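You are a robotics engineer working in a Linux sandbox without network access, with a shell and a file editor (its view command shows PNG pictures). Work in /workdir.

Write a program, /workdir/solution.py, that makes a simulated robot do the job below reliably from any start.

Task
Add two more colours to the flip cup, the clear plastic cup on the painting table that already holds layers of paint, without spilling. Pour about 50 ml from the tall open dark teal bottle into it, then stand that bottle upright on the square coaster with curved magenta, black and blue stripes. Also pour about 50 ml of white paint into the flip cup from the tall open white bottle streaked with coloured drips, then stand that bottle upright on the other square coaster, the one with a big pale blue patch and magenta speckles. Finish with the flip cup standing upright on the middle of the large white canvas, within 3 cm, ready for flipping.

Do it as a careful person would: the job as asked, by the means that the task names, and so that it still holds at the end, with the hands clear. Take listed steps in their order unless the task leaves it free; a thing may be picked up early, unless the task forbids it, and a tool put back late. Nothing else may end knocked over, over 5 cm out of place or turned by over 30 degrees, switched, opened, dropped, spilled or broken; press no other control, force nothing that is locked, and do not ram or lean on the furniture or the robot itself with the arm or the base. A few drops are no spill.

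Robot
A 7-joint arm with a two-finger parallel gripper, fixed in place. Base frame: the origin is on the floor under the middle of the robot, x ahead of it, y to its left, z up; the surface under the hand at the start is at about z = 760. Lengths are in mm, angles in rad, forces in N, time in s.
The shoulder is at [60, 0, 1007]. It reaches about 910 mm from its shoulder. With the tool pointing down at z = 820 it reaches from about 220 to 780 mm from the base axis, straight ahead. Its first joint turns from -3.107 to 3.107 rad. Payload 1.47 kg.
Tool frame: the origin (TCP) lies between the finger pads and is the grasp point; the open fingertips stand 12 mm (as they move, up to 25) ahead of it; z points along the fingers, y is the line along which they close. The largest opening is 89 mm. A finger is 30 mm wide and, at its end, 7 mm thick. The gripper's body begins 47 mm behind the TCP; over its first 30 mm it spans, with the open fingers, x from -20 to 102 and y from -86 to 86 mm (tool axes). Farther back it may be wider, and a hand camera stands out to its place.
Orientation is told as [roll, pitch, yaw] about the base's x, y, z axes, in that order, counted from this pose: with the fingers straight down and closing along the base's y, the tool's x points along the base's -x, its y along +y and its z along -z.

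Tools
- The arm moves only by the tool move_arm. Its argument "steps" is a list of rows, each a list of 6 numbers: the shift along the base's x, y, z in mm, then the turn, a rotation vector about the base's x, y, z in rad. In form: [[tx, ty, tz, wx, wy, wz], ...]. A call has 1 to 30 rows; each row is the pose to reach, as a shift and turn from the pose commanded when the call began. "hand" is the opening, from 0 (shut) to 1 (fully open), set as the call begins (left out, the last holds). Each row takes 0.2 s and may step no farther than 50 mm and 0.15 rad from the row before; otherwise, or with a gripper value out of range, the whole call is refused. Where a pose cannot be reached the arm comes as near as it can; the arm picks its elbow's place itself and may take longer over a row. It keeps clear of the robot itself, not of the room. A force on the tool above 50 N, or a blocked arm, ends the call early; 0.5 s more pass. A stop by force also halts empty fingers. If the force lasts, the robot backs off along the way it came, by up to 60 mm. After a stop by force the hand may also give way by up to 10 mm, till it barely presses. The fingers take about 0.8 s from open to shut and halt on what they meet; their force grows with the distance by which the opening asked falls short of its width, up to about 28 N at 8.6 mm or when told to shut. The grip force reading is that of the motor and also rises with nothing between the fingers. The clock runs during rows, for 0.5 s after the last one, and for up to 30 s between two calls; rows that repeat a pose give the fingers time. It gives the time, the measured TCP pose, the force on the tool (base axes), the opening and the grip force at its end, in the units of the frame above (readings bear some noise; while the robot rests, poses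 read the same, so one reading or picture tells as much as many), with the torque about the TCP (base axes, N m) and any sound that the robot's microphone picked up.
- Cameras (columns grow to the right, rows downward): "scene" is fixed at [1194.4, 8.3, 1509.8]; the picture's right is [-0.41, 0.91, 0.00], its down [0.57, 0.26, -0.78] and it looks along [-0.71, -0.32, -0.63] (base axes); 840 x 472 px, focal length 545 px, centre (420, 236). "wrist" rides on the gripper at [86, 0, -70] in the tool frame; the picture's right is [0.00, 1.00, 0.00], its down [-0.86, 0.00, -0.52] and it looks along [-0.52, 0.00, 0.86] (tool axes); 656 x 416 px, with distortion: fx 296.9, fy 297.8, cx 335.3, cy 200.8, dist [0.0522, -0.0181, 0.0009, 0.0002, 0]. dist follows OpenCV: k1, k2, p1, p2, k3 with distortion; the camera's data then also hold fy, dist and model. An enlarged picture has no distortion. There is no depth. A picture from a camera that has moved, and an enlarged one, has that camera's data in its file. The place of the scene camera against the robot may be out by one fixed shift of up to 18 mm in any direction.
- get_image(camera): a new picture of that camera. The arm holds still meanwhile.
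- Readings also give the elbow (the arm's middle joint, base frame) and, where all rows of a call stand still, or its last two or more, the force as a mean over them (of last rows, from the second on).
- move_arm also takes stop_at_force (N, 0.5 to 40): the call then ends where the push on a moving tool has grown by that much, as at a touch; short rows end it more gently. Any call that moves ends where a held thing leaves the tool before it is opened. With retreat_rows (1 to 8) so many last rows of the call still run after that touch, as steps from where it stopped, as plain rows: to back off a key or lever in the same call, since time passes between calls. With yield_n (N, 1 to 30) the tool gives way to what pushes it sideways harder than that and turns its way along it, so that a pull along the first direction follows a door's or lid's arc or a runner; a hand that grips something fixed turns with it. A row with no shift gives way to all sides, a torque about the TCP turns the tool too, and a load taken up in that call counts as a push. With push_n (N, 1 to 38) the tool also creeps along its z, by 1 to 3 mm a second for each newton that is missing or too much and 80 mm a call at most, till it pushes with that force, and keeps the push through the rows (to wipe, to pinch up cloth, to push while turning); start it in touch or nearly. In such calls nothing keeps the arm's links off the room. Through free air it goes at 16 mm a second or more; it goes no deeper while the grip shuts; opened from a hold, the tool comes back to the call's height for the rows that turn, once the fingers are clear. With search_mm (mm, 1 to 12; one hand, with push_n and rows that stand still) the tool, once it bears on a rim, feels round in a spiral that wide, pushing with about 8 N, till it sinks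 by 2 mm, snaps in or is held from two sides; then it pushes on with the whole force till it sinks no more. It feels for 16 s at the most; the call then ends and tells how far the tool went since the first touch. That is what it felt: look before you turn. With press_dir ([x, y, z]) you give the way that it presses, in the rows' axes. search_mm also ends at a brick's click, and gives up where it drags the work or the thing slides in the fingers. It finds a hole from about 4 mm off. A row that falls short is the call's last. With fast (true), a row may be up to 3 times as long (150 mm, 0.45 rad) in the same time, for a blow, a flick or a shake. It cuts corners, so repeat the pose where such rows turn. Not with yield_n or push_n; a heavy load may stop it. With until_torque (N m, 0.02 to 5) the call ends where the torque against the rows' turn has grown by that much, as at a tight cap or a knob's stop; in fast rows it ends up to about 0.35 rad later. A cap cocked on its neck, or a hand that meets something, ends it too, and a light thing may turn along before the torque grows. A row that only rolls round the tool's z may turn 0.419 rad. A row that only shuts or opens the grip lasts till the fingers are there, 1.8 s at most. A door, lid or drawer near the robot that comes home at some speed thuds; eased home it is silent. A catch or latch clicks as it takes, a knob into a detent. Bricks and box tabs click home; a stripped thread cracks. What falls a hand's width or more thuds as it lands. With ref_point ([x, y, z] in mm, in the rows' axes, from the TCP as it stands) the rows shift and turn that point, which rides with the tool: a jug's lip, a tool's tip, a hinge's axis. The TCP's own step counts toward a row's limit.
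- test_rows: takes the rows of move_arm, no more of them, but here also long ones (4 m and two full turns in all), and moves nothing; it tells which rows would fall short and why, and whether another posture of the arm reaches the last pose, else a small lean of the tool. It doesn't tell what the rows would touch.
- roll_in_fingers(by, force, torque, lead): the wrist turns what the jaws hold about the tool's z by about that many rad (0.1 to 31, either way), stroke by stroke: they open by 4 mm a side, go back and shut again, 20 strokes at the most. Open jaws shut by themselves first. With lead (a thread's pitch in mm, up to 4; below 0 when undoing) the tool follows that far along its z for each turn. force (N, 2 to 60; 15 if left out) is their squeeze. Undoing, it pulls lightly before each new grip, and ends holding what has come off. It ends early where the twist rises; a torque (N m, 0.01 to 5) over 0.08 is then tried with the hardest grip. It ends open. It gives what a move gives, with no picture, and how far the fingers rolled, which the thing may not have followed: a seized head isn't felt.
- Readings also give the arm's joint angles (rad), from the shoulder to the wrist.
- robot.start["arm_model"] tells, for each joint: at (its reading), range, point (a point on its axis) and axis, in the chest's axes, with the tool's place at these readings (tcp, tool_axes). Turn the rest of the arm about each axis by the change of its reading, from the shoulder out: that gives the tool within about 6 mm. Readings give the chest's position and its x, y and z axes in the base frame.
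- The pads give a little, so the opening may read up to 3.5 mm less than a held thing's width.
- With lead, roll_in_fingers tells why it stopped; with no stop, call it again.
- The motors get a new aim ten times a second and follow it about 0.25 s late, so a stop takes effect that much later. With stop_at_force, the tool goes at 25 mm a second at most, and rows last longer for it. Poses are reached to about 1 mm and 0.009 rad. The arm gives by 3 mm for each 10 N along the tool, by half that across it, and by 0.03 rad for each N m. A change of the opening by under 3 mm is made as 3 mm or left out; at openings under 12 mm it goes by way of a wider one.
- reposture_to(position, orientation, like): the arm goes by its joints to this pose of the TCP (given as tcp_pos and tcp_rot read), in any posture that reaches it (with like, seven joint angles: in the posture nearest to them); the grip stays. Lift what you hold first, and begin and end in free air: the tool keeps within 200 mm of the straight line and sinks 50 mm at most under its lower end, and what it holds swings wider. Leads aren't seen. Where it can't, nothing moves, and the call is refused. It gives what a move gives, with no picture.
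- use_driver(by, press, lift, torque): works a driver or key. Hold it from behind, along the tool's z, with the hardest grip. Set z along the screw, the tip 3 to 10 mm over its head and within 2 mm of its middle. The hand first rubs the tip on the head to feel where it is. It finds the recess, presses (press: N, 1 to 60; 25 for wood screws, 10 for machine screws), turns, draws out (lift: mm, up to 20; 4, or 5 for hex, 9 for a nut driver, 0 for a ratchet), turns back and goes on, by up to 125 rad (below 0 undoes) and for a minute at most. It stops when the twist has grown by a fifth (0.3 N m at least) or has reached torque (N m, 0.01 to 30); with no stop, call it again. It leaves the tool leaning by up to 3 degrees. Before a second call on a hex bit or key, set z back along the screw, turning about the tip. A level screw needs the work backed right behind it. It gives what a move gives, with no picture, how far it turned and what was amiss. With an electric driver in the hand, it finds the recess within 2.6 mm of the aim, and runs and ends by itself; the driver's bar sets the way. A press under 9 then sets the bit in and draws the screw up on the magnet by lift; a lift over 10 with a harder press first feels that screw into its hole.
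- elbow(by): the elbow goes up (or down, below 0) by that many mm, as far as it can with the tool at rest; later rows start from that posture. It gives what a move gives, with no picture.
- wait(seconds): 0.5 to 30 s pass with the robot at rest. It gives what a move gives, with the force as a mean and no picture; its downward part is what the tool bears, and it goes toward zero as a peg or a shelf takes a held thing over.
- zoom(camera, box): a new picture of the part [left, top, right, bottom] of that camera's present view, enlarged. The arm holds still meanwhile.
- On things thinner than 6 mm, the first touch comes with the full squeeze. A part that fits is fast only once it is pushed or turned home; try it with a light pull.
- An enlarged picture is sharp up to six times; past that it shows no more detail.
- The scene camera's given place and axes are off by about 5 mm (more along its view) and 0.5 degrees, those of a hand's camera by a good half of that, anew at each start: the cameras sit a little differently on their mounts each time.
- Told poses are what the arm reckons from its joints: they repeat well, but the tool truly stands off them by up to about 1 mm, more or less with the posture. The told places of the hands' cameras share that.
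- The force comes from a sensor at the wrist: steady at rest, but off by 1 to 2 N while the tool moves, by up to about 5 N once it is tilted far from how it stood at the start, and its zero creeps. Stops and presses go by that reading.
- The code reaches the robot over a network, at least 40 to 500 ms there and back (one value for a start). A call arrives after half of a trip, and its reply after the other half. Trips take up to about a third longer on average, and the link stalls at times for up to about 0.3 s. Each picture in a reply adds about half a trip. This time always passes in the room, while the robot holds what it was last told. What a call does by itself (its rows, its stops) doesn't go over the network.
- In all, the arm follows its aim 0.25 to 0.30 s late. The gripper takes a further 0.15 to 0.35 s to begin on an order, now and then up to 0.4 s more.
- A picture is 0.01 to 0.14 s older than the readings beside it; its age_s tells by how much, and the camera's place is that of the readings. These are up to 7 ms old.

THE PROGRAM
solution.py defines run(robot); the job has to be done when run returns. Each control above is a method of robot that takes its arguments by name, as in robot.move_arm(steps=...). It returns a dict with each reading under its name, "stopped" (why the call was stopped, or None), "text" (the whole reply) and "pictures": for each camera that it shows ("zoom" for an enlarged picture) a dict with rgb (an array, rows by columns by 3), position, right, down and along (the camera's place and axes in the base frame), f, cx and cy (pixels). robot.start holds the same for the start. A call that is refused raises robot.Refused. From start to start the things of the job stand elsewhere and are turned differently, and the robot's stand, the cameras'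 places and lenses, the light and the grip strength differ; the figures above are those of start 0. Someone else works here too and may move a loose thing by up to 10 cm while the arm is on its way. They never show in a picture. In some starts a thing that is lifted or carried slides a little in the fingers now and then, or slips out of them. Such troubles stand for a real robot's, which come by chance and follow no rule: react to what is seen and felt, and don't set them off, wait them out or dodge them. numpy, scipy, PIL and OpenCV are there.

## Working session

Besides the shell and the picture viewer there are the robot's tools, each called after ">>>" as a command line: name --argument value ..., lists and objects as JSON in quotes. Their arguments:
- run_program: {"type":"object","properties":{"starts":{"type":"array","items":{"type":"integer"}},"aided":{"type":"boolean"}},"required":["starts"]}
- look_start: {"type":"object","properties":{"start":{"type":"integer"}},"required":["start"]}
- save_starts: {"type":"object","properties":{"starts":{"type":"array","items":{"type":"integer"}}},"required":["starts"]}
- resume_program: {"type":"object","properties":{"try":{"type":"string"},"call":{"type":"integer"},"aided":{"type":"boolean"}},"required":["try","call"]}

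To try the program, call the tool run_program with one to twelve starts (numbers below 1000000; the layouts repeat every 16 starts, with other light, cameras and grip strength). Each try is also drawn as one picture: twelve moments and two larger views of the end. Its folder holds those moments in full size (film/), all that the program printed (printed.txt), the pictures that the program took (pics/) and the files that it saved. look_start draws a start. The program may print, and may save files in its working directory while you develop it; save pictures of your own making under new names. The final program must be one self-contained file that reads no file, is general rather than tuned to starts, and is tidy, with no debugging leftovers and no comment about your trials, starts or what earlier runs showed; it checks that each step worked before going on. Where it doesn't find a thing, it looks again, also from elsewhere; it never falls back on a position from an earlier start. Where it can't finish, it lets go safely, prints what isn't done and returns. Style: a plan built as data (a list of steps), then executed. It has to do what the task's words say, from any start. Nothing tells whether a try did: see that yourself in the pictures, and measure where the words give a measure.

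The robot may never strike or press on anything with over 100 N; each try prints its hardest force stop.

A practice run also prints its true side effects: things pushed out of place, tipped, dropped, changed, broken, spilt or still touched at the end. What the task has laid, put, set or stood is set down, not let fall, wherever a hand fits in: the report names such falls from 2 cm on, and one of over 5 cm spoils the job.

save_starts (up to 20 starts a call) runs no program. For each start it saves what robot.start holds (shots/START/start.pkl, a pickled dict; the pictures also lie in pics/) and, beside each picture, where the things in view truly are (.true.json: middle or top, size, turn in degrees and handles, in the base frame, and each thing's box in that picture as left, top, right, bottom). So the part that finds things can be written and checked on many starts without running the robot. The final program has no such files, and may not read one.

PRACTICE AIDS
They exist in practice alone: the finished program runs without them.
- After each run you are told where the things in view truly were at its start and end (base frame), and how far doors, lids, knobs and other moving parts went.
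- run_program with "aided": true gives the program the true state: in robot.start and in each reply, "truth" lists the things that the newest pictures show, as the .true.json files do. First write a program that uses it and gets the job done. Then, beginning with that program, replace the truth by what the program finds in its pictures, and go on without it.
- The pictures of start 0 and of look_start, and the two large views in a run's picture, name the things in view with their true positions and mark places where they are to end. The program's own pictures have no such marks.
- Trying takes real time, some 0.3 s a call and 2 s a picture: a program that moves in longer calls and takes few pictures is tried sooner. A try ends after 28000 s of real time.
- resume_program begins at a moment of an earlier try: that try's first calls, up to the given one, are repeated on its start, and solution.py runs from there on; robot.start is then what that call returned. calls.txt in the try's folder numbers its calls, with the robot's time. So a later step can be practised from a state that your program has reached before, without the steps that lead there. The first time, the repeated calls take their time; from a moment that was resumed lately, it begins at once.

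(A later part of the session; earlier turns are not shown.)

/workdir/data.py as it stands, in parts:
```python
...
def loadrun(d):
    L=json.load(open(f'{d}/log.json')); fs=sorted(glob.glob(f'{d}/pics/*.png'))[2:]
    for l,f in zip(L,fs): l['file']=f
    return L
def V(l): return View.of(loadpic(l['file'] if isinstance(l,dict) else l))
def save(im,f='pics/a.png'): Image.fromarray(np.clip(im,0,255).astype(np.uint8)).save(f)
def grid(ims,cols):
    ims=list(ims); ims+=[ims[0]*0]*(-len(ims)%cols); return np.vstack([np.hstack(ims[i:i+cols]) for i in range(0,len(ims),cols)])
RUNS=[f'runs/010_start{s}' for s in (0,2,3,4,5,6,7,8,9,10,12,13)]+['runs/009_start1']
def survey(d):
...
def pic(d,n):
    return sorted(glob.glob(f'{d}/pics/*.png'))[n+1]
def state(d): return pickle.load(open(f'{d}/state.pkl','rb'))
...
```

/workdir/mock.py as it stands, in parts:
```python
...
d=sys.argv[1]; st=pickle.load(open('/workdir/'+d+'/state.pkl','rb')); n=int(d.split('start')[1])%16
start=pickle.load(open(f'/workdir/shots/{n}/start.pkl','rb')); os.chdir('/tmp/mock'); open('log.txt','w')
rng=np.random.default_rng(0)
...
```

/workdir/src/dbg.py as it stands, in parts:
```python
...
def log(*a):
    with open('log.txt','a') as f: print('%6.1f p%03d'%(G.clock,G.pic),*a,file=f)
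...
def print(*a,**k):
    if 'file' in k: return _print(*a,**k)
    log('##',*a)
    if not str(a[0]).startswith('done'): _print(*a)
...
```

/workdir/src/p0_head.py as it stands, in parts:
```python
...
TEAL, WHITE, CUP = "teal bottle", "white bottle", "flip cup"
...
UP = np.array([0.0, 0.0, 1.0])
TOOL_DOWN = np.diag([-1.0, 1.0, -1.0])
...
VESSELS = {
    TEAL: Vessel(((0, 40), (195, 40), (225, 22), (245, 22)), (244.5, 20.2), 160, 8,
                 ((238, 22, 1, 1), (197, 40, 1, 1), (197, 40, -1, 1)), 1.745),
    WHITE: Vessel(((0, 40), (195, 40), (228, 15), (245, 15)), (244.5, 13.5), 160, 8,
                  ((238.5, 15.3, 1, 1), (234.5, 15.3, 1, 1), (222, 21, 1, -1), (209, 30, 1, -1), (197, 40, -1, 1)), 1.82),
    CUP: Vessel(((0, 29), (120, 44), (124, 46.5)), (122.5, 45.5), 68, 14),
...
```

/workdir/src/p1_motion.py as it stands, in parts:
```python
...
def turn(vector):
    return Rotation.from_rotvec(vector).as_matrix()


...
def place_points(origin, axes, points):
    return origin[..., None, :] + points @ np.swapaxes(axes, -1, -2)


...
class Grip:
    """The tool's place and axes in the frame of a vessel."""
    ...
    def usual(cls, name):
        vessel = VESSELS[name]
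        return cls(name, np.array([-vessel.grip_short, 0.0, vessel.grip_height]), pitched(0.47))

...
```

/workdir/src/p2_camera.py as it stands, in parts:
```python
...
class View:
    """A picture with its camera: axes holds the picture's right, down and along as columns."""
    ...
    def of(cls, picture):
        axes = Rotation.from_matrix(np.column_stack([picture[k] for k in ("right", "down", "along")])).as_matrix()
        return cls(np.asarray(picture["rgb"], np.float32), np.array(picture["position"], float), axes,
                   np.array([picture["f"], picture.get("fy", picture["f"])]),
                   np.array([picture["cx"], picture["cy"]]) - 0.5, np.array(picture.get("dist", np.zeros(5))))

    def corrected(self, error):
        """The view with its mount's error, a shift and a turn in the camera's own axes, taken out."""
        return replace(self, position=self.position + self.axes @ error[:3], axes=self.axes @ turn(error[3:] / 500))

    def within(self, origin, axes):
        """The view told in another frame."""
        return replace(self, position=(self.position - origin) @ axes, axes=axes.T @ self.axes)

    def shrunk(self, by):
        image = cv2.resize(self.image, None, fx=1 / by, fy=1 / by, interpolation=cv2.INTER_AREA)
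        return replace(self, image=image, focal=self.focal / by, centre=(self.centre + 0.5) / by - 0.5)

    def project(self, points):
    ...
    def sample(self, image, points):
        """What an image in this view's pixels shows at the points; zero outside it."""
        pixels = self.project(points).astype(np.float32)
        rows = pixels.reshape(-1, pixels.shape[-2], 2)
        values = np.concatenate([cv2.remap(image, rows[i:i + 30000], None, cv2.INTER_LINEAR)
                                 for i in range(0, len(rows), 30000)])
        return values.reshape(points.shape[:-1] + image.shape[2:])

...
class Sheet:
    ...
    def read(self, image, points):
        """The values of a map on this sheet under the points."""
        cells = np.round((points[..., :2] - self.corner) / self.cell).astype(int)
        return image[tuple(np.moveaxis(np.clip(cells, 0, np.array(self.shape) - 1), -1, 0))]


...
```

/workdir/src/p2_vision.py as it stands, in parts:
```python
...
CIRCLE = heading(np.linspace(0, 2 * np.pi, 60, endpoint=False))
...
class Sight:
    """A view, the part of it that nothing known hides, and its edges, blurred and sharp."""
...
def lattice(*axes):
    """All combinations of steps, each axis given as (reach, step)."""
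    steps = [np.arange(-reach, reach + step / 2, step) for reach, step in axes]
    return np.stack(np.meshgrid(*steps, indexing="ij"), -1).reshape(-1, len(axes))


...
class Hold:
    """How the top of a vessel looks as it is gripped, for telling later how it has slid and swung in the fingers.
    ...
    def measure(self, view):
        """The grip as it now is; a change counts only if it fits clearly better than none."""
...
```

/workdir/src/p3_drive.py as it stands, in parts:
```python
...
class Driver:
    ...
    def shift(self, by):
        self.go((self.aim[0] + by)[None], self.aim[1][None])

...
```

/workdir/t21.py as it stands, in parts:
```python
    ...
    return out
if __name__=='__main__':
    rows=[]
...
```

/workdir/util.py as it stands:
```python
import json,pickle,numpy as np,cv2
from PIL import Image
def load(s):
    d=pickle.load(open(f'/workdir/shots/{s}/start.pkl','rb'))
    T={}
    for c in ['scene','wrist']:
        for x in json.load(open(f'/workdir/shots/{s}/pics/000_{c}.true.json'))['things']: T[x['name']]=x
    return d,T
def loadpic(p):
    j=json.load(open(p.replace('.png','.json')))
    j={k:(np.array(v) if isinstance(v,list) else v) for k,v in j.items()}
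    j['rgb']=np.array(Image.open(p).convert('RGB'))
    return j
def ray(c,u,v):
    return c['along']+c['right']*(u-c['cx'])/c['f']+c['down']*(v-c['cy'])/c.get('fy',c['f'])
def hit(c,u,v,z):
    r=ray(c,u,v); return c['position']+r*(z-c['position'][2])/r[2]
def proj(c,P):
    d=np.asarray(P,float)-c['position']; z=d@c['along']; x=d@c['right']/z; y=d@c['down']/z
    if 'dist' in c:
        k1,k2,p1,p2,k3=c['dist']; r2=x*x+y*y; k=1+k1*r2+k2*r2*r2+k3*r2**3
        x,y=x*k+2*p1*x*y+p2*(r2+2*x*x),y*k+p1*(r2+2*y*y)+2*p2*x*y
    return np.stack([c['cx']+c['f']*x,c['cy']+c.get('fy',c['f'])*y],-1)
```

```bash
cd /workdir && for d in runs/006* runs/007* runs/008* runs/011_*; do echo "== $d"; grep -h "weight\| back " $d/printed.txt | grep -v "flip cup" | sed -E 's/^\[[^]]*\]//; s/ 1\.4[0-9]:[^ ]*//g; s/ 1\.[0-9]+:(-?0\.[0-9]+),/ \1,/g' | cut -c1-420; done; head -c 1500 runs/006_start0/printed.txt
```

```text
== runs/006_start0
== runs/007_start0
== runs/008_start0
== runs/008_start1
== runs/008_start3
== runs/011_start16
== runs/011_start17
== runs/011_start18
== runs/011_start19
== runs/011_start20
== runs/011_start23
== runs/011_start24
== runs/011_start27
[ 0.63  0.41 -1.    1.65 -0.24  2.23  2.49] [ -2.19   1.38 275.    45.  ]
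[ 0.64  0.42 -1.01  1.64 -0.24  2.23  2.48]
rep 13.2 None [343.2, -135.4, 1070.1] F [-0.3, 0.0, 0.4] M [-0.02, -0.08, 0.03] w 88.8 0.0
None
None
at 24.6 None [272.0, -142.4, 920.5] F [-0.21, 0.07, 0.14] M [-0.04, -0.04, 0.04] w 88.8 0.0
grip 28.7 None [272.1, -142.2, 920.5] F [-0.17, 0.05, 0.21] M [-0.02, -0.04, 0.01] w 79.5 28.2
lift 34.1 None [271.6, -141.7, 939.5] F [-0.36, 0.1, -4.41] M [-0.03, -0.08, 0.0] w 79.5 28.2
WEIGHT 4.55 {'centre': [264.0, -143.0, 902.0], 'yaw': 3.0, 'tilt': 0}
None
cup 41.3 None [492.8, -246.8, 1194.5] F [-0.19, 0.2, -4.18] M [0.03, 0.01, 0.05] w 79.5 28.0
[ 0.52  0.46 -0.86  1.29 -0.73  1.85  1.75]
ref 48.7 None [462.5, -214.3, 1018.0] F [-0.35, 0.06, -4.33] M [-0.17, -0.25, 0.06] w 78.7 26.8
{'centre': [442.0, -204.0, 983.0], 'yaw': 47.0, 'tilt': 34} [ 443.14 -205.6   986.19]
tilt 0.64 0.11 52.2 None [461.4, -213.0, 1004.2] F [-0.31, 0.07, -4.22] M [-0.18, -0.24, 0.04] w 78.7 26.1
tilt 0.68 0.00 55.6 None [459.6, -211.8, 990.1] F [-0.32, 0.02, -4.33] M [-0.22, -0.21, 0.04] w 78.7 26.3
tilt 0.72 0.10 59.0 None [458.7, -210.2, 975.5] F [-0.33, 0.11, -4.23] M [-0.2, -0.29, 0.06] w 78.7 26.0
tilt 0.76 0.08 62.5 None [457.0, -209.0, 961.5] F [-0.35, 0.02, -4.25] M [-0.24, -0.28, 0.08] w 78.7 26.0
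tilt 0.80 0.00 65.9 None [455.9, -207.5, 946.3] F [-0.39, -0.02, -4.33] M [-0.23, -0.3, 0.07] w 78.7 26.2
tilt 0.84 0.14 69.3 None [455.1, -206.0, 942.5] F [-0.22, 0.06, -4.19] M [-0
```

```bash
cd /workdir && for d in runs/006_start0 runs/007_start0 runs/008_start0 runs/008_start1 runs/008_start3; do echo "== $d"; grep -E "^tilt 1\.[4-9]|^hold|^back|WEIGHT|^w " $d/printed.txt | sed -E 's/None \[[^]]*\]//; s/F \[[^,]*,[^,]*,/Fz/' | cut -c1-100 | head -48; done; tail -c 1500 runs/008_start1/printed.txt
```

```text
== runs/006_start0
WEIGHT 4.55 {'centre': [264.0, -143.0, 902.0], 'yaw': 3.0, 'tilt': 0}
tilt 1.40 0.15 117.5  Fz -4.18] M [-0.28, -0.34, 0.07] w 78.7 26.6
tilt 1.44 -0.01 121.2  Fz -4.34] M [-0.23, -0.25, 0.04] w 78.7 26.6
tilt 1.48 -0.01 124.6  Fz -4.34] M [-0.24, -0.28, 0.08] w 78.7 26.5
tilt 1.52 0.14 128.0  Fz -4.19] M [-0.25, -0.24, 0.08] w 78.7 26.5
tilt 1.56 0.02 131.4  Fz -4.31] M [-0.17, -0.23, 0.02] w 78.7 26.3
tilt 1.60 0.41 134.8  Fz -3.92] M [-0.14, -0.22, 0.06] w 78.7 26.2
hold 0.65 137.1  Fz -3.68] M [-0.15, -0.19, 0.08] w 78.7 25.4
hold 0.79 139.1  Fz -3.54] M [-0.14, -0.19, 0.09] w 78.7 26.3
hold 0.87 141.2  Fz -3.46] M [-0.15, -0.14, 0.1] w 78.7 26.2
hold 1.00 143.2  Fz -3.33] M [-0.13, -0.2, 0.09] w 78.7 26.1
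WEIGHT 4.08 {'centre': [279.0, -281.0, 903.0], 'yaw': 90.0, 'tilt': 0}
tilt 1.40 0.12 287.1  Fz -3.91] M [-0.16, -0.35, 0.01] w 78.4 26.5
tilt 1.44 0.10 290.6  Fz -3.93] M [-0.19, -0.36, -0.03] w 78.4 26.4
tilt 1.48 0.17 294.0  Fz -3.86] M [-0.22, -0.38, -0.03] w 78.4 26.2
tilt 1.52 0.11 297.6  Fz -3.92] M [-0.2, -0.35, 0.05] w 78.4 26.3
tilt 1.56 0.01 301.0  Fz -4.02] M [-0.19, -0.37, 0.01] w 78.4 26.8
tilt 1.60 0.02 304.6  Fz -4.01] M [-0.12, -0.24, 0.02] w 78.4 26.8
tilt 1.64 0.06 308.0  Fz -3.97] M [-0.13, -0.23, 0.04] w 78.4 27.3
tilt 1.68 0.43 311.4  Fz -3.6] M [-0.14, -0.19, 0.04] w 78.4 26.6
hold 0.65 313.6  Fz -3.38] M [-0.13, -0.18, 0.06] w 78.4 26.2
hold 0.79 315.7  Fz -3.24] M [-0.1, -0.17, 0.03] w 78.4 26.7
hold 0.94 317.7  Fz -3.09] M [-0.1, -0.17, -0.01] w 78.4 26.9
hold 1.02 319.8  Fz -3.01] M [-0.11, -0.16, 0.04] w 78.4 26.8
== runs/007_start0
WEIGHT 2.32
WEIGHT 4.47
hold 141.1 t 1.660 1.659 F 0.27
hold 143.3 t 1.660 1.659 F 0.38
hold 145.6 t 1.660 1.659 F 0.46
hold 147.8 t 1.660 1.659 F 0.48
hold 150.0 t 1.660 1.659 F 0.57
hold 152.2 t 1.660 1.659 F 0.62
back 154.8 t 1.560 1.560 F 0.59
back 158.5 t 1.560 1.560 F 0.61
back 169.7 t 1.570 1.570 F 0.91
WEIGHT 4.119999999999999
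hold 291.1 t 1.750 1.751 F 0.58
hold 293.3 t 1.750 1.751 F 0.65
hold 295.5 t 1.750 1.751 F 0.70
hold 297.8 t 1.750 1.751 F 0.77
hold 300.0 t 1.750 1.751 F 0.80
hold 302.2 t 1.750 1.751 F 0.87
back 304.7 t 1.650 1.651 F 0.82
back 308.5 t 1.650 1.651 F 0.81
back 319.7 t 1.660 1.660 F 0.95
== runs/008_start0
== runs/008_start1
== runs/008_start3
Traceback (most recent call last):
  File "solution.py", line 537, in run
    pic('survey')
    ~~~^^^^^^^^^^
  File "solution.py", line 524, in pic
    def pic(tag,cam='wrist',**k): note(tag,robot.get_image(camera=cam),**k)
                                  ~~~~^^^^^^^^^^^^^^^^^^^^^^^^^^^^^^^^^^^^^
  File "solution.py", line 523, in note
    log.append(dict(tag=tag,clock=r['clock'],tcp=r['tcp_pos'],rot=r['tcp_rot'],w=r['gripper_width'],truth={a:now[b] for a,b in NAMES.items() if b in now},**k)); json.dump(log,open('log.json','w'))
                                  ~^^^^^^^^^
KeyError: 'clock'
```

```bash
cd /workdir && python - <<'E'
exec(open('data.py').read())
L=loadrun('runs/009_start1')
ims=[]
for l in L:
    if l['tag']=='tilt' and ((l['name']==WHITE and l['t']>1.615) or (l['name']==TEAL and l['t']>1.525)):
        v=V(l); im=np.ascontiguousarray(v.image.astype(np.uint8)); cv2.putText(im,'%.2f %s'%(l['t'],l['truth'].get(l['name'],{}).get('tilt')),(10,30),0,1,(255,0,0),2); ims.append(im)
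print([(round(l['t'],2),round(np.degrees(l['t']),1),l['truth'].get(l['name'],{}).get('tilt')) for l in L if l['tag']=='tilt'])
save(cv2.resize(grid(ims,3),None,fx=.7,fy=.7,interpolation=cv2.INTER_AREA),'pics/f2.png')
E
```

```text
[(1.42, np.float64(81.4), 81), (1.44, np.float64(82.5), 83), (1.46, np.float64(83.7), 83), (1.48, np.float64(84.8), 85), (1.5, np.float64(85.9), 86), (1.51, np.float64(86.5), 86), (1.52, np.float64(87.1), 87), (1.53, np.float64(87.7), 88), (1.54, np.float64(88.2), 88), (1.55, np.float64(88.8), 89), (1.56, np.float64(89.4), 89), (1.42, np.float64(81.4), 81), (1.44, np.float64(82.5), 82), (1.46, np.float64(83.7), 83), (1.48, np.float64(84.8), 85), (1.5, np.float64(85.9), 86), (1.51, np.float64(86.5), 86), (1.52, np.float64(87.1), 87), (1.53, np.float64(87.7), 88), (1.54, np.float64(88.2), 88), (1.55, np.float64(88.8), 89), (1.56, np.float64(89.4), 89), (1.57, np.float64(90.0), 90), (1.58, np.float64(90.5), 90), (1.59, np.float64(91.1), 91), (1.6, np.float64(91.7), 92), (1.61, np.float64(92.2), 92), (1.62, np.float64(92.8), 93), (1.63, np.float64(93.4), 93), (1.64, np.float64(94.0), 94), (1.65, np.float64(94.5), 94), (1.66, np.float64(95.1), 95), (1.67, np.float64(95.7), 95), (1.68, np.float64(96.3), 96), (1.69, np.float64(96.8), 97)]
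```

View /workdir/pics/f2.png

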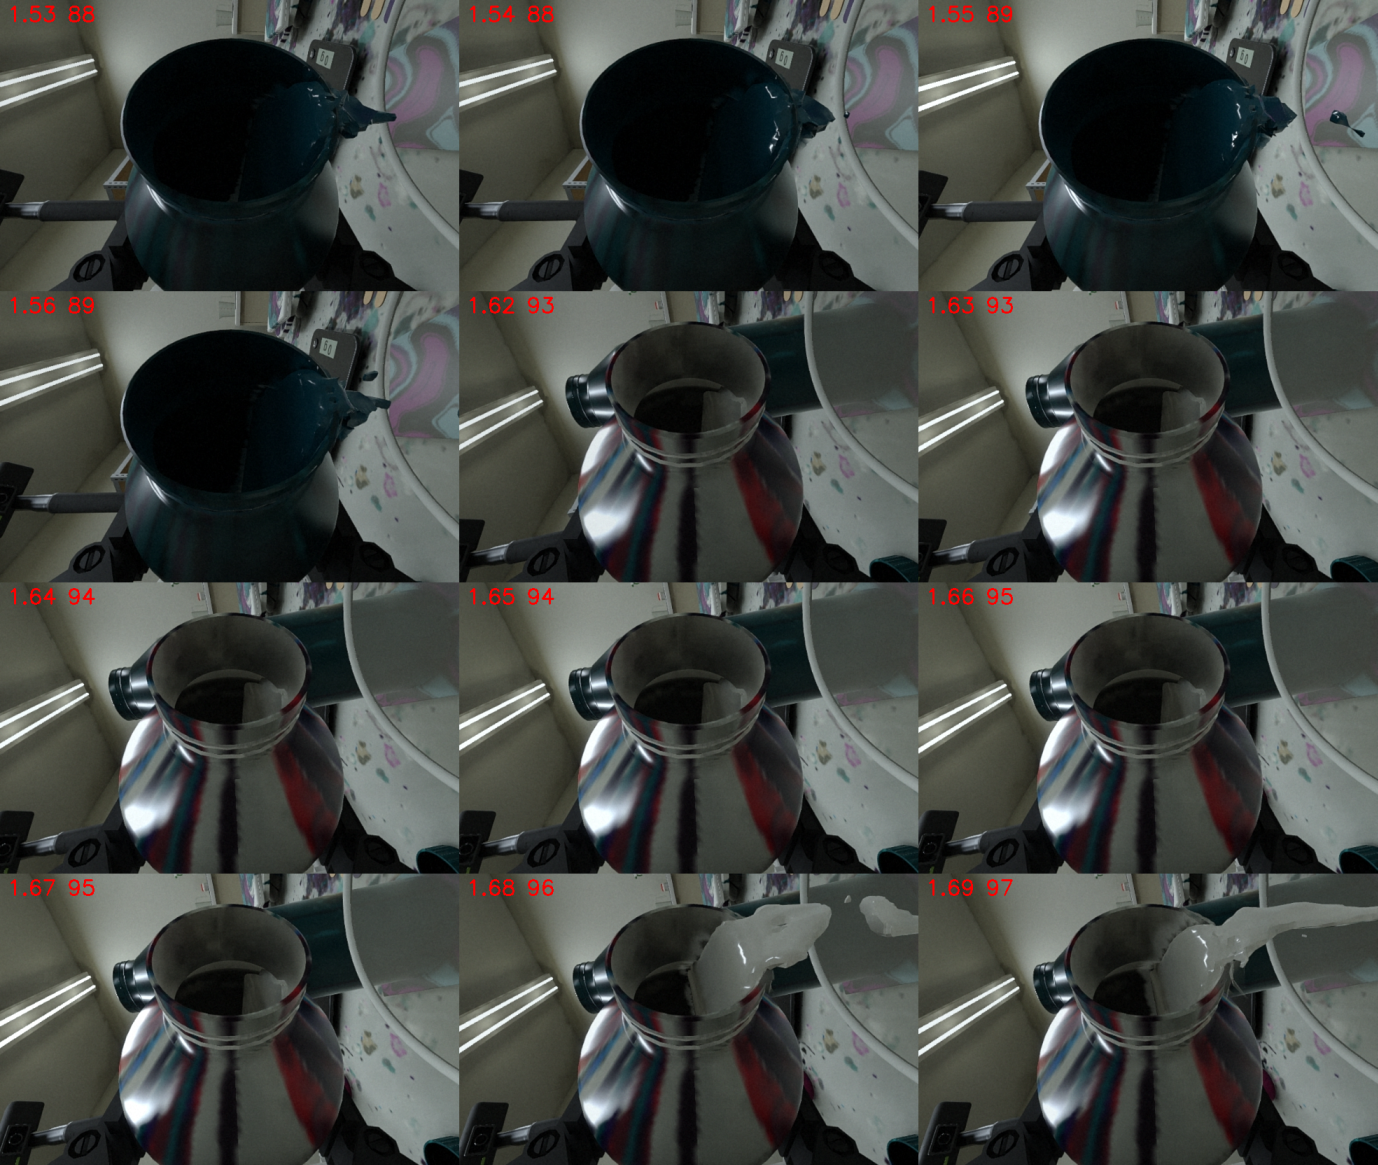

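```bash
cd /workdir && python - <<'E'
exec(open('data.py').read())
L=loadrun('runs/009_start1')
ims=[]
for name,box in((WHITE,(230,90,470,250)),(TEAL,(290,90,530,250))):
  for l in L:
    if l['tag']=='tilt' and l['name']==name:
        v=V(l); im=np.ascontiguousarray(np.clip(v.image[box[1]:box[3],box[0]:box[2]]*(2 if name==WHITE else 4),0,255).astype(np.uint8)); cv2.putText(im,'%.2f t%.0f'%(l['t'],l['clock']),(5,15),0,.5,(255,0,0),1); ims.append(im)
save(grid(ims,6),'pics/f3.png')
E
```

```text
(no output)
```

View /workdir/pics/f3.png

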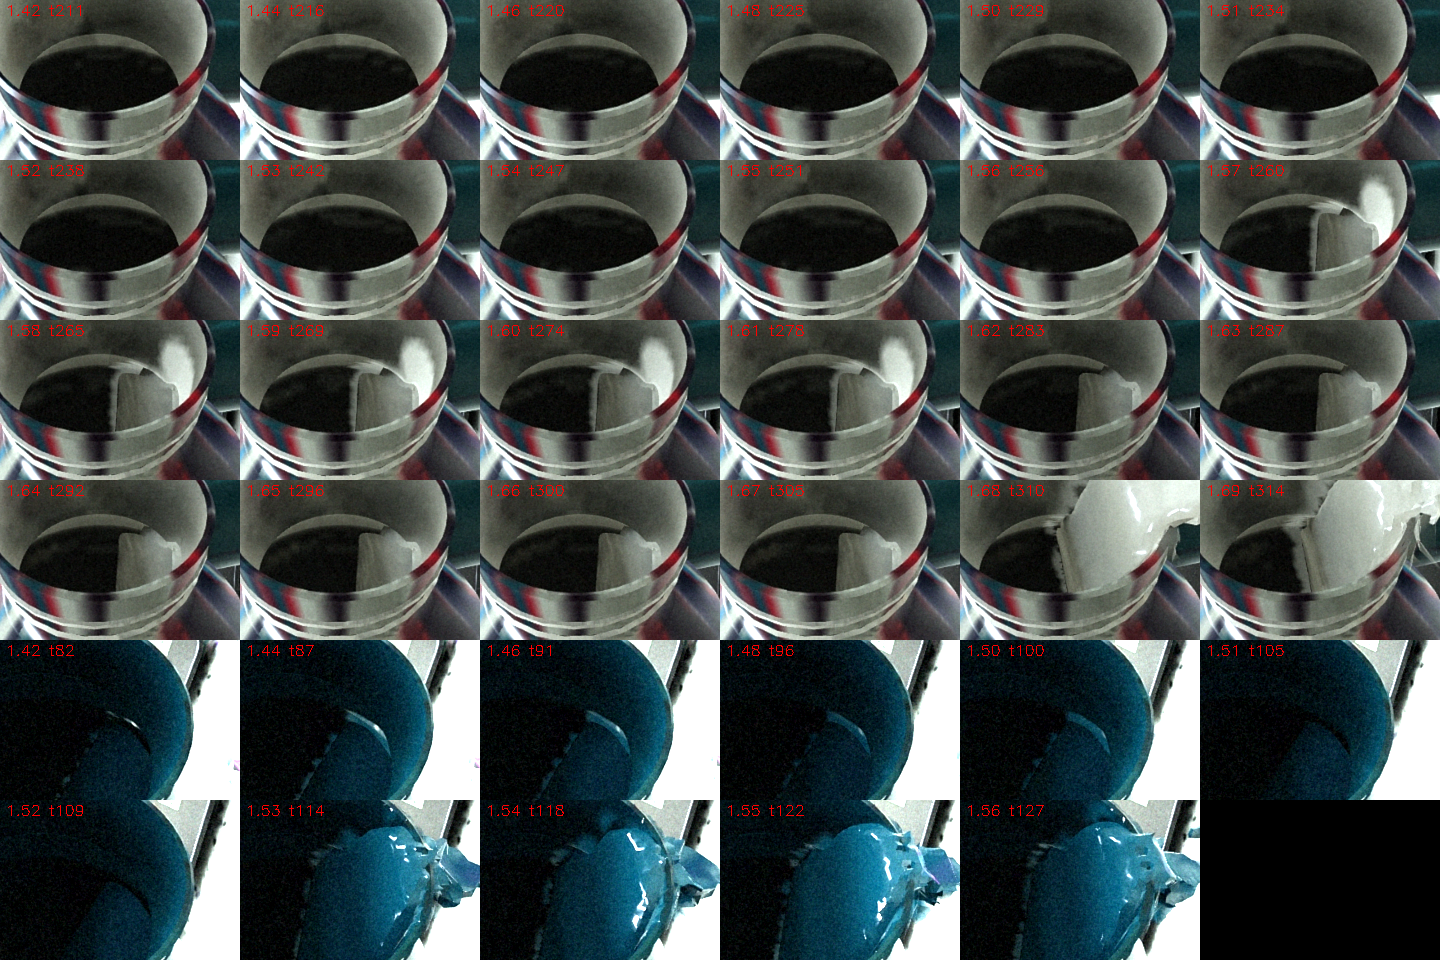

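```bash
cd /workdir && grep -B12 -A14 "failed" runs/014_start63/log.txt | cut -c1-140; echo; grep -B14 -A3 "TRUTH MOVED flip" runs/014_start59/log.txt | cut -c1-150; echo;  grep -B10 -A8 "TRUTH MOVED teal" runs/014_start59/log.txt | cut -c1-150; grep -B10 -A3 "TRUTH MOVED white" runs/014_start57/log.txt | cut -c1-150
```

```text
 423.0 p087 follow speckl [261. 761. 767.] err [0.8 1.4] 2s 0.80 [-2.    1.    0.04] 0.80 [-2.    1.    0.04]
 430.5 p087 stopped stopped in row 12: the force on the tool changed by as much as was ask [263.2, 754.1, 927.3] [0.5, 0.6, -2.4] 78.5
 431.8 p087 stopped stopped in row 3: the force on the tool changed by as much as was aske [263.2, 754.2, 927.3] [0.7, 0.5, -2.5] 78.5
 431.8 p087 lowered [259.83 761.19 767.89   1.92   0.     0.  ]
 438.5 p089 find white wrist 0.43 shift [1.2 1.2] err [0.1 1.4]
 438.5 p090 follow speckl [261. 761. 767.] err [0.8 1.4] 4s 0.59 [-4.   -1.    0.02] 0.66 [  89.  -123.     0.3]
 438.5 p090 ## done: stand white bottle -> speckled coaster
 445.7 p091 find teal  scene 0.54 shift [2.2 1. ] err [1.4 0.6]
 445.7 p092 find white scene 0.47 shift [0.5 0.2] err [0.6 1.7]
 445.7 p093 find flip  scene 0.78 shift [0.2 1. ] err [0.2 0.7]
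 445.7 p093 plan ['pick', 'stand'] flip  cost 3.8 e1500 2s 
 454.6 p094 find flip  wrist 0.29 shift [-1.   0.5] err [-1.   0.2]
 454.6 p094 ## failed: pick flip cup: the flip cup is not seen standing where it should
 459.0 p094 let go
 488.4 p104 travel off [ 2.45 -0.77 -0.37  1.98 -0.61  1.59  0.82] [ 2.33 -0.74 -0.32  1.99 -0.55  1.54  0.77]
 518.9 p118 find teal  wrist 0.68 shift [0.8 1. ] err [-0.1  0.6]
 518.9 p118 find white wrist 0.41 shift [-1.8  0.8] err [-1.7  2.2]
 518.9 p118 find flip  wrist 0.38 shift [-0.8  1.5] err [-0.8  1.2]
 518.9 p118 survey 12 missing [] errors [-0.5  -1.51 -1.4  -0.72 -0.45 -2.19] [  9.1  -10.86  -8.86  -0.72  -1.26   0.11] 11s
 518.9 p118 teal b err [-0.1  0.6] white  err [-1.7  2.2] flip c err [-0.8  1.2] speckl err [0.8 1.4] stripe err [ 3.3 -0.8] canvas err [-4.
 518.9 p118 ## done: survey
 518.9 p118 make room [] False
 518.9 p118 ## done: make room
 518.9 p119 find teal  scene 0.54 shift [2.  0.5] err [1.9 1.1]
 518.9 p120 find white scene 0.39 shift [-3.8 -0.2] err [-5.4  1.9]
 518.9 p121 find flip  scene 0.76 shift [ 1.2 -0.2] err [0.5 1. ]
 518.9 p121 plan ['pick', 'stand'] flip  cost 3.8 e1500 2s 

 774.2 p135 picked weight 4.34
 774.2 p135 ## done: pick flip cup
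 774.2 p136 hold [-0.  0.] w 73.6
 774.2 p137 find teal  scene 0.67 shift [-0.5 -0.8] err [0.5 0. ]
 774.2 p138 find white scene 0.49 shift [ 0.5 -0.5] err [1.1 0.1]
 774.2 p139 follow canvas [598. 505. 829.] err [-1.9  5.4] 1s 0.76 [-1.   -5.   -0.02] 0.76 [ 6.   -4.   -0.02]
 774.2 p139 plan ['stand'] flip  cost 2.5 e1500 2s 
 787.2 p140 hold [-6.6 -0.1] w 73.6
 787.2 p141 follow canvas [598. 505. 829.] err [-1.9  5.4] 2s 0.78 [ 4. -5.  0.] 0.78 [ 4. -5.  0.]
 792.5 p142 hold [-6.6  -0.12] w 73.6
 792.5 p143 follow canvas [598. 505. 829.] err [-1.9  5.4] 2s 0.76 [ 2. -4.  0.] 0.76 [ 2. -4.  0.]
 799.6 p143 stopped stopped in row 7: the force on the tool changed by as much as was aske [597.8, 491.7, 918.1] [-0.1, 0.2, -2.7] 73.6
 801.1 p143 stopped stopped in row 3: the force on the tool changed by as much as was aske [597.8, 491.7, 918.1] [0.1, 0.3, -2.8] 73.6
 801.1 p143 lowered [598.24 505.41 843.45   1.52   0.     0.  ]
 803.8 p143 TRUTH MOVED flip cup [598.0, 509.0, 905.0] [597.0, 501.0, 901.0] 1
 809.1 p145 find flip  wrist 0.35 shift [-0.5  0. ] err [0.7 5.4]
 809.1 p146 follow canvas [598. 505. 829.] err [-1.9  5.4] 2s 0.77 [ 3. -3.  0.] 0.77 [ 3. -3.  0.]
 809.1 p146 ## done: stand flip cup -> canvas

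 196.0 p046 find teal  scene 0.15 shift [-4.8  2.5] err [-4.3  3.3]
 196.0 p047 find white scene 0.47 shift [ 1.5 -0.5] err [ 2.4 -0.5]
 196.0 p048 find flip  scene 0.73 shift [-1.8 -0.5] err [ 0.  -0.3]
 196.0 p048 plan ['pick', 'pour', 'stand'] teal  cost 15.6 e4000 16s [  0.72   1.32 275.   110.  ]
 221.8 p049 find teal  wrist 0.69 shift [-0.2 -1. ] err [ 0.2 -0.2]
 224.9 p050 find teal  wrist 0.63 shift [1.  0.2] err [1.2 0.1]
 228.3 p051 find teal  wrist 0.66 shift [0.2 0. ] err [1.5 0.1]
 231.1 p052 find teal  wrist 0.61 shift [0.  0.2] err [1.5 0.3]
 239.5 p052 closed 77.6 23.9 [-0.8, -0.5, 1.5]
 244.6 p054 hold [-15.6   -0.05] w 77.2
 250.0 p054 TRUTH MOVED teal paint bottle [163.0, 302.0, 884.0] [167.0, 301.0, 882.0] 0
 257.3 p055 find teal  scene 0.44 shift [ 7.  -2.5] err [ 0.5 -0.2]
 257.3 p056 find white scene 0.54 shift [ 1.2 -0.8] err [ 2.1 -0.8]
 257.3 p057 find flip  scene 0.73 shift [-1.8 -0.5] err [ 0.  -0.3]
 257.3 p057 plan ['pick', 'pour', 'stand'] teal  cost 16.8 e4000 16s [  0.72   1.34 275.   110.  ]
 282.4 p058 find teal  wrist 0.64 shift [ 6.8 -2.8] err [ 0.2 -0.4]
 285.5 p059 find teal  wrist 0.62 shift [1.8 0.2] err [ 2.  -0.2]
 289.0 p060 find teal  wrist 0.68 shift [-0.2  0. ] err [ 1.7 -0.2]
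 291.8 p061 find teal  wrist 0.63 shift [-0.5  0.2] err [1.2 0.1]
 502.0 p107 find flip  scene 0.80 shift [0. 1.] err [-2.7  1.2]
 502.0 p108 follow speckl [ 98. 678. 767.] err [ 1.8 -1.6] 2s 0.96 [0. 1. 0.] 0.96 [0. 1. 0.]
 502.0 p108 plan ['stand'] white cost 1.5 e1500 2s 
 512.0 p109 hold [-11.4    0.11] w 76.7
 512.0 p110 follow speckl [ 98. 678. 767.] err [ 1.8 -1.6] 2s 0.53 [1.   6.   0.06] 0.55 [-20.    35.     0.24]
 516.4 p111 hold [-12.    0.1] w 76.7
 516.4 p112 follow speckl [ 98. 678. 767.] err [ 1.8 -1.6] 2s 0.50 [1.   6.   0.06] 0.55 [-20.    29.     0.12]
 523.2 p112 stopped stopped in row 11: the force on the tool changed by as much as was ask [103.7, 672.7, 942.1] [0.3, -0.2, -1.5] 76.7
 524.4 p112 stopped stopped in row 3: the force on the tool changed by as much as was aske [103.6, 672.8, 942.1] [0.3, -0.1, -1.4] 76.7
 524.4 p112 lowered [ 97.7  677.21 770.07   2.44   0.     0.  ]
 526.8 p112 TRUTH MOVED white paint bottle [94.0, 681.0, 891.0] [90.0, 685.0, 889.0] 0
 530.8 p114 find white wrist 0.45 shift [-11.5   7. ] err [-3.8 -0.8]
 530.8 p115 follow speckl [ 98. 678. 767.] err [ 1.8 -1.6] 3s 0.43 [-1.   -1.    0.02] 0.50 [ 60.   -72.     0.04]
 530.8 p115 ## done: stand white bottle -> speckled coaster
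```

```bash
cd /workdir && cat > t23.py <<'E'
exec(open('data.py').read())
def mount_of(d):
    n=int(d.split('start')[1])%16; start=pickle.load(open(f'shots/{n}/start.pkl','rb')); tool=(np.array(start['tcp_pos']),Rotation.from_euler('xyz',start['tcp_rot']).as_matrix()@TOOL_DOWN)
    return View.of(start['pictures']['wrist']).within(*tool)
def inhand(d,k):
    v=V(pic(d,k)); m=mount_of(d); return replace(replace(m,focal=v.focal,centre=v.centre,dist=v.dist).corrected(state(d)[0]['wrist']),image=v.image)
def draw(v,g,col,im):
    ves=VESSELS[g.name]
    for h,r in list(ves.outline)[(0 if g.name==CUP else 1):]+[ves.rim]:
        for p in v.project((r*CIRCLE+h*UP-g.offset)@g.axes): cv2.circle(im,tuple(np.round(p).astype(int).tolist()),1,col,-1)
if __name__=='__main__':
    ims=[]
    for d,name,k0,ks in (('runs/014_start59',CUP,134,(136,140,142)),('runs/014_start57',WHITE,None,(105,109,111))):
        if k0 is None:
            k0=[int(l.split()[1][1:]) for l in open(d+'/log.txt') if ' closed ' in l][-2]+1
        g=Grip.usual(name); v0=inhand(d,k0); H=Hold(g,v0)
        for k in ks:
            v=inhand(d,k); g2=H.measure(v); print(k,H.shift); im=np.ascontiguousarray(v.image.astype(np.uint8)); draw(v,g,(0,255,0),im); draw(v,g2,(255,0,0),im); ims.append(im)
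    save(cv2.resize(grid(ims,3),None,fx=.8,fy=.8,interpolation=cv2.INTER_AREA),'pics/f4.png')
E
python t23.py
```

```text
136 [-0.6  0. ]
140 [-1.8  -0.31]
142 [-1.8  -0.31]
105 [-12.     0.11]
109 [-12.    0.1]
111 [-12.    0.1]
```

View /workdir/pics/f4.png

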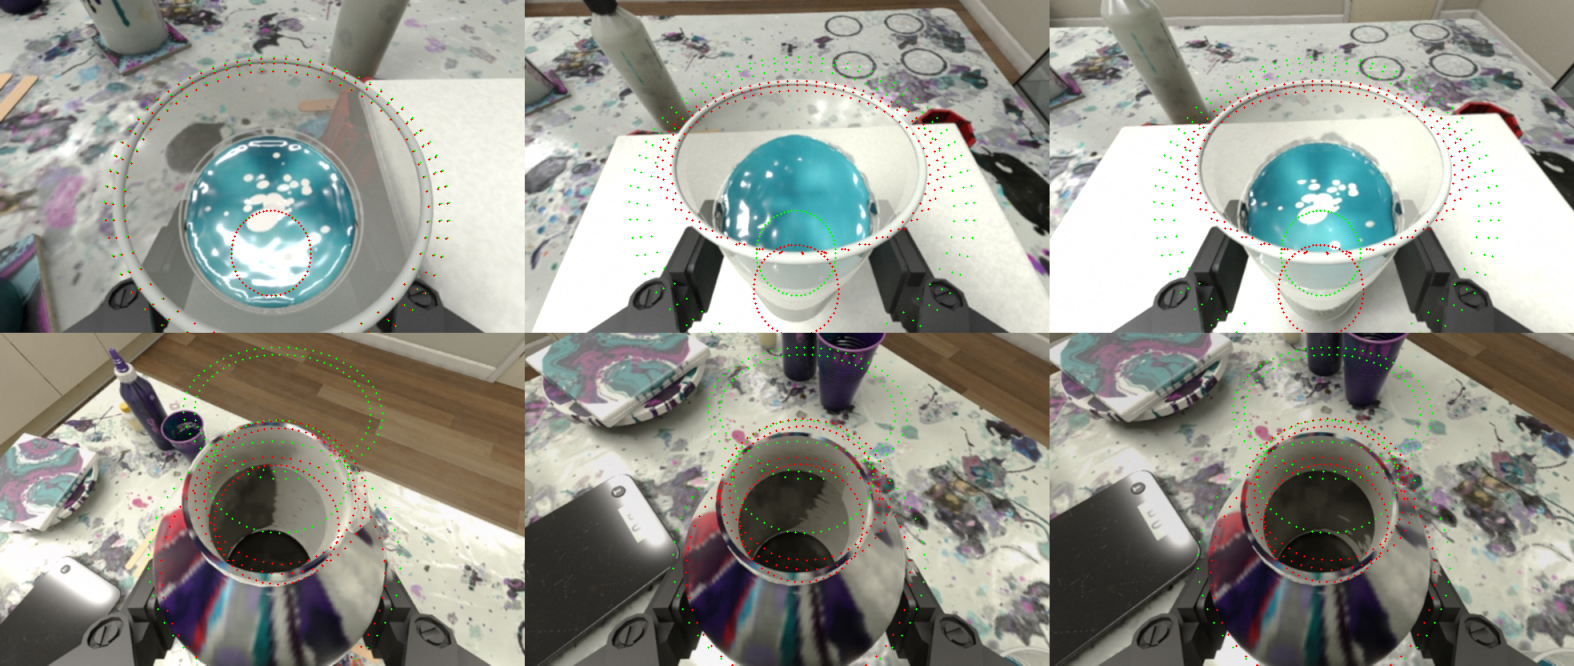

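```bash
cd /workdir && cat > t24.py <<'E'
exec(open('t23.py').read().split("if __name__")[0])
import re,sys
class Hold3(Hold):
    W=(0.008,0.012,0.4)
    def __init__(s,g,v):
        super().__init__(g,v); s.shift=np.zeros(3); s.lever=VESSELS[g.name].rim[0]-g.offset[2]
    def frames(s,shifts):
        swings=turn(shifts[:,2:]*(0,1,0)); return swings,(swings@(shifts[:,:1]*s.grip.axes[2]+shifts[:,1:2]*s.grip.axes[0])[...,None])[...,0]
    def measure(s,view):
        sight=Sight(view.shrunk(4)); best=s.shift; 
        for edges,steps in ((0,((18,1.5),(30,1.5),(0.4,0.08))),(1,((2,0.4),(2,0.4),(0.08,0.01)))):
            ch=lattice(*steps)-((14,0,0) if not edges else 0); ch[:,1]+=s.lever*ch[:,2]; tries=best+ch
            sw,sl=s.frames(tries); found=sight.view.sample(sight.edges[edges],place_points(sl,sw,s.points))
            raw=(found*s.pattern).sum((1,2))/(s.pattern**2).sum(); sc=raw-np.abs(tries-s.shift)@s.W; i=sc.argmax(); best=tries[i]
        s.score=raw[i]; s.shift=best; axes=s.grip.axes@sw[i].T
        return Grip(s.grip.name,s.grip.offset-axes@sl[i],axes)
def seqs(d):
    out=[]; name=None
    for l in open(d+'/log.txt'):
        m=re.match(r'\s*([\d.]+) p(\d+) (.*)',l)
        if not m: continue
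        k=int(m[2]); r=m[3]
        if r.startswith("plan ['pick'"): name=TEAL if 'teal' in r else WHITE if 'white' in r else CUP
        if r.startswith('closed'): out.append([name,k+1,[],None])
        if r.startswith('hold'): out[-1][2].append((k,r[5:]))
        if r.startswith('lowered') : out[-1][3]=r
    return out
if __name__=='__main__':
  ims=[]
  for d in sys.argv[1:]:
    for name,k0,ks,low in seqs(d):
        g=Grip.usual(name); v0=inhand(d,k0); H=Hold3(g,v0); print(d[-2:],name,low); 
        for k,r in ks:
            v=inhand(d,k); t=time.process_time(); g2=H.measure(v); print('   ',k,r,'|',H.shift,'%.2f %.1fs'%(H.score,time.process_time()-t))
        if abs(H.shift[0])>5 or abs(H.shift[2])>.1:
            im=np.ascontiguousarray(v.image.astype(np.uint8)); draw(v,g2,(255,0,0),im); ims.append(im)
  save(cv2.resize(grid(ims,3),None,fx=.8,fy=.8,interpolation=cv2.INTER_AREA),'pics/f4.png')
E
python t24.py runs/014_start59 runs/014_start57 runs/013_start55 | awk '{printf "%s%s", $0, (/^ /&&NR%2?"  ||":"\n")}' | sed 's/  */ /g'
```

```text
59 flip cup lowered [296.04 561.93 759.88 0.18 0. 0. ]
 34 [-0.6 0. ] w 74.0 | [-0.1 -0.14 -0.01] 0.77 1.6s
 35 [-0.6 0. ] w 74.0 | [-0.2 -0.14 -0.01] 0.77 0.5s || 39 [-0. -0.04] w 74.0 | [-0.8 -0.54 -0.01] 0.69 0.5s
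 41 [-0.6 -0.03] w 74.0 | [ 0.1 -0.14 -0.01] 0.71 0.4s ||59 teal bottle None
 54 [-15.6 -0.05] w 77.2 | [-15.9 0.82 -0.04] 0.89 0.4s ||59 teal bottle None
 63 [-15. -0.01] w 77.2 | [-14.7 -0.1 0. ] 0.85 1.0s ||59 teal bottle lowered [ 97.53 510.53 767.3 0.02 0. -0. ]
 72 [-0. 0.] w 79.2 | [-0.1 0. 0. ] 1.00 0.5s || 73 [-0. 0.] w 79.2 | [-0.2 0. 0. ] 1.00 0.4s
 76 [-0. 0.] w 79.2 | [-0.3 0. 0. ] 0.93 0.4s || 78 [-0. 0.] w 79.2 | [-0.4 0.26 -0.01] 0.89 0.4s
 80 [-0. -0.01] w 79.2 | [-0.5 0.26 -0.01] 0.83 0.4s || 82 [-0. -0.01] w 79.2 | [ 0.1 0.26 -0.01] 0.85 1.4s
 84 [-0.6 -0.02] w 78.0 | [-0.8 0.26 -0.01] 0.88 0.5s || 86 [-2.4 -0.01] w 77.2 | [-2.8 0.3 0. ] 0.88 1.0s
 90 [-2.4 0. ] w 77.2 | [-2.6 0.3 0. ] 0.91 0.4s || 92 [-2.4 0. ] w 77.2 | [-2.7 0.3 0. ] 0.90 0.4s
59 white bottle lowered [118.63 845.86 767.61 2.22 0. -0. ]
 105 [-0. 0.] w 77.6 | [-0.1 0. 0. ] 0.97 0.4s
 106 [-0. 0.] w 77.6 | [-0.2 0. 0. ] 0.96 0.3s || 109 [-0. 0.] w 77.6 | [0.1 0. 0. ] 0.77 0.4s
 111 [-0.6 -0.01] w 77.6 | [-0.8 -0.04 -0.01] 0.79 1.6s || 113 [-0. -0.01] w 77.6 | [-0.2 -0.04 -0.01] 0.69 0.4s
 115 [-0. -0.01] w 77.6 | [-0.3 -0.04 -0.01] 0.82 0.4s || 119 [ 0.6 -0.01] w 77.6 | [ 0.7 -0.04 -0.01] 0.82 0.4s
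 121 [ 0.6 -0.01] w 77.6 | [ 0.6 -0.04 -0.01] 0.83 0.4s ||59 flip cup lowered [598.24 505.41 843.45 1.52 0. 0. ]
 135 [-0. 0.] w 73.6 | [-0.9 1.09 0.02] 0.85 0.5s || 136 [-0. 0.] w 73.6 | [-1. 1.09 0.02] 0.85 0.5s
 140 [-6.6 -0.1] w 73.6 | [-4.9 6.26 -0.23] 0.53 0.4s || 142 [-6.6 -0.12] w 73.6 | [-7.4 6.41 -0.22] 0.55 0.5s
57 flip cup lowered [269.32 744.04 759.82 0.62 -0. -0. ]
 34 [-0. 0.] w 73.6 | [-0.1 0. 0. ] 0.72 0.4s
 35 [-0. 0.] w 73.6 | [-0.2 0. 0. ] 0.72 0.8s || 39 [-0. -0.01] w 73.6 | [0.4 1.49 0.02] 0.56 0.4s
 41 [-0.6 -0.01] w 73.6 | [-0.5 2.29 0.02] 0.66 0.5s ||57 teal bottle lowered [ 66.88 445.15 767.52 -2.86 -0. -0. ]
 54 [-0. 0.] w 79.5 | [-0.1 0. 0. ] 0.96 0.5s || 55 [-0. 0.] w 79.5 | [-0.2 0. 0. ] 0.97 0.4s
 58 [-0. 0.] w 79.5 | [-0.3 0. 0. ] 0.82 0.8s || 60 [-0. 0.] w 79.5 | [-0.4 0. 0. ] 0.84 0.5s
 62 [-0. 0.] w 79.5 | [-0.5 0. 0. ] 0.78 0.5s || 64 [-0. 0.] w 79.5 | [-0.6 0. 0. ] 0.78 0.5s
 66 [-0. 0.] w 79.5 | [-0.7 0.4 0. ] 0.79 0.5s || 68 [-1.2 0. ] w 79.2 | [-1.2 -0.3 0. ] 0.79 1.9s
 70 [-1.2 0. ] w 79.2 | [-1.7 0.1 0. ] 0.79 0.4s || 72 [-1.2 0. ] w 79.2 | [-1.4 0.1 0. ] 0.80 0.5s
 76 [-2.4 -0.02] w 78.7 | [-2.6 -0.09 -0.02] 0.82 0.4s || 78 [-2.4 -0.02] w 78.7 | [-2.7 -0.09 -0.02] 0.82 0.4s
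57 white bottle lowered [ 97.7 677.21 770.07 2.44 0. 0. ]
 91 [-0. 0.] w 76.7 | [-0.1 0. 0. ] 0.92 0.4s
 92 [-0. 0.] w 76.7 | [-0.2 0. 0. ] 0.92 0.4s || 95 [-0. 0.] w 76.7 | [0.1 0. 0. ] 0.65 0.4s
 97 [-0.6 0. ] w 76.7 | [-0.4 0. 0. ] 0.63 1.6s || 99 [-3.6 0.02] w 76.7 | [-2.7 -0.21 0.02] 0.46 0.5s
 101 [-6.6 0.06] w 76.7 | [-6.6 -0.23 0.06] 0.47 0.5s || 103 [-8.4 0.11] w 76.7 | [-8.7 -0.4 0.11] 0.44 0.4s
 105 [-8.4 0.11] w 76.7 | [-10.6 -0.4 0.11] 0.44 0.4s || 109 [-11.4 0.11] w 76.7 | [-11.5 -0. 0.11] 0.49 0.5s
 111 [-12. 0.1] w 76.7 | [-11.6 -0. 0.11] 0.50 0.4s ||57 flip cup lowered [595.59 503.16 840.42 1.51 -0. -0. ]
 125 [-0. 0.] w 75.6 | [-0.1 0. 0. ] 0.73 0.4s || 126 [-0. 0.] w 75.6 | [-0.2 0. 0. ] 0.73 0.3s
 130 [-3.6 -0.02] w 76.4 | [-3.7 -0.14 -0.01] 0.62 0.3s || 132 [-3. -0.02] w 76.4 | [-3.1 0.11 -0.02] 0.64 0.4s
55 teal bottle lowered [ 80.43 502.04 768.5 -3.02 -0. 0. ]
 33 [-0. 0.] w 78.9 | [-0.1 0. 0. ] 0.99 1.2s
 36 [-1.2 -0.01] w 78.0 | [-1.3 0.7 0. ] 0.81 0.4s || 38 [-1.2 -0.01] w 78.0 | [-1. 1.15 0.01] 0.84 0.4s
 40 [-1.2 0.05] w 77.5 | [-1.5 -0.56 0.03] 0.66 0.5s || 42 [-1.2 0.06] w 77.5 | [-1.6 -0.33 0.06] 0.65 1.4s
 44 [-1.2 0.06] w 77.5 | [-1.3 -0.33 0.06] 0.65 0.6s || 46 [-5.4 0.1] w 77.3 | [-5.1 -2.48 0.07] 0.52 0.5s
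 48 [-12.6 0.1] w 76.8 | [-12.4 -2.44 0.08] 0.50 0.5s || 50 [-24. 0.1] w 76.8 | [-23.4 -2.39 0.09] 0.63 0.5s
 54 [-24. 0.1] w 76.8 | [-23.5 -2.39 0.09] 0.66 0.6s || 56 [-24. 0.1] w 76.8 | [-23.6 -2.39 0.09] 0.66 0.5s
55 white bottle lowered [137.03 666.38 767.83 2.7 0. -0. ]
 69 [-0. 0.] w 78.4 | [-0.1 0. 0. ] 0.93 0.4s
 72 [-0. 0.02] w 77.5 | [-0.2 0.19 0.02] 0.66 0.4s || 74 [-0.6 0.02] w 77.5 | [-0.7 -1.1 0. ] 0.69 1.4s
 76 [-0. 0.02] w 77.5 | [ 0.3 -1.5 0. ] 0.66 0.3s || 78 [-0. 0.02] w 77.5 | [ 0.2 -1.5 0. ] 0.64 0.3s
 80 [-0. 0.02] w 77.5 | [ 0.1 -1.5 0. ] 0.65 0.4s || 82 [0.6 0.02] w 77.5 | [ 0.3 -1.5 0. ] 0.73 0.4s
 86 [-0. 0.02] w 77.5 | [-0.2 -1.1 0. ] 0.71 0.4s || 88 [-0. 0.02] w 77.5 | [-0.3 -1.1 0. ] 0.73 1.2s
55 flip cup lowered [597.92 498.85 840.22 1.61 0. -0. ]
 102 [-0. 0.] w 73.6 | [-0.9 2.04 0.01] 0.85 0.5s
 106 [-0. 0.] w 73.6 | [-1. 1.94 0.03] 0.75 0.4s || 108 [ 0.6 -0.02] w 73.6 | [-1.9 2.45 0.01] 0.75 0.4s
```

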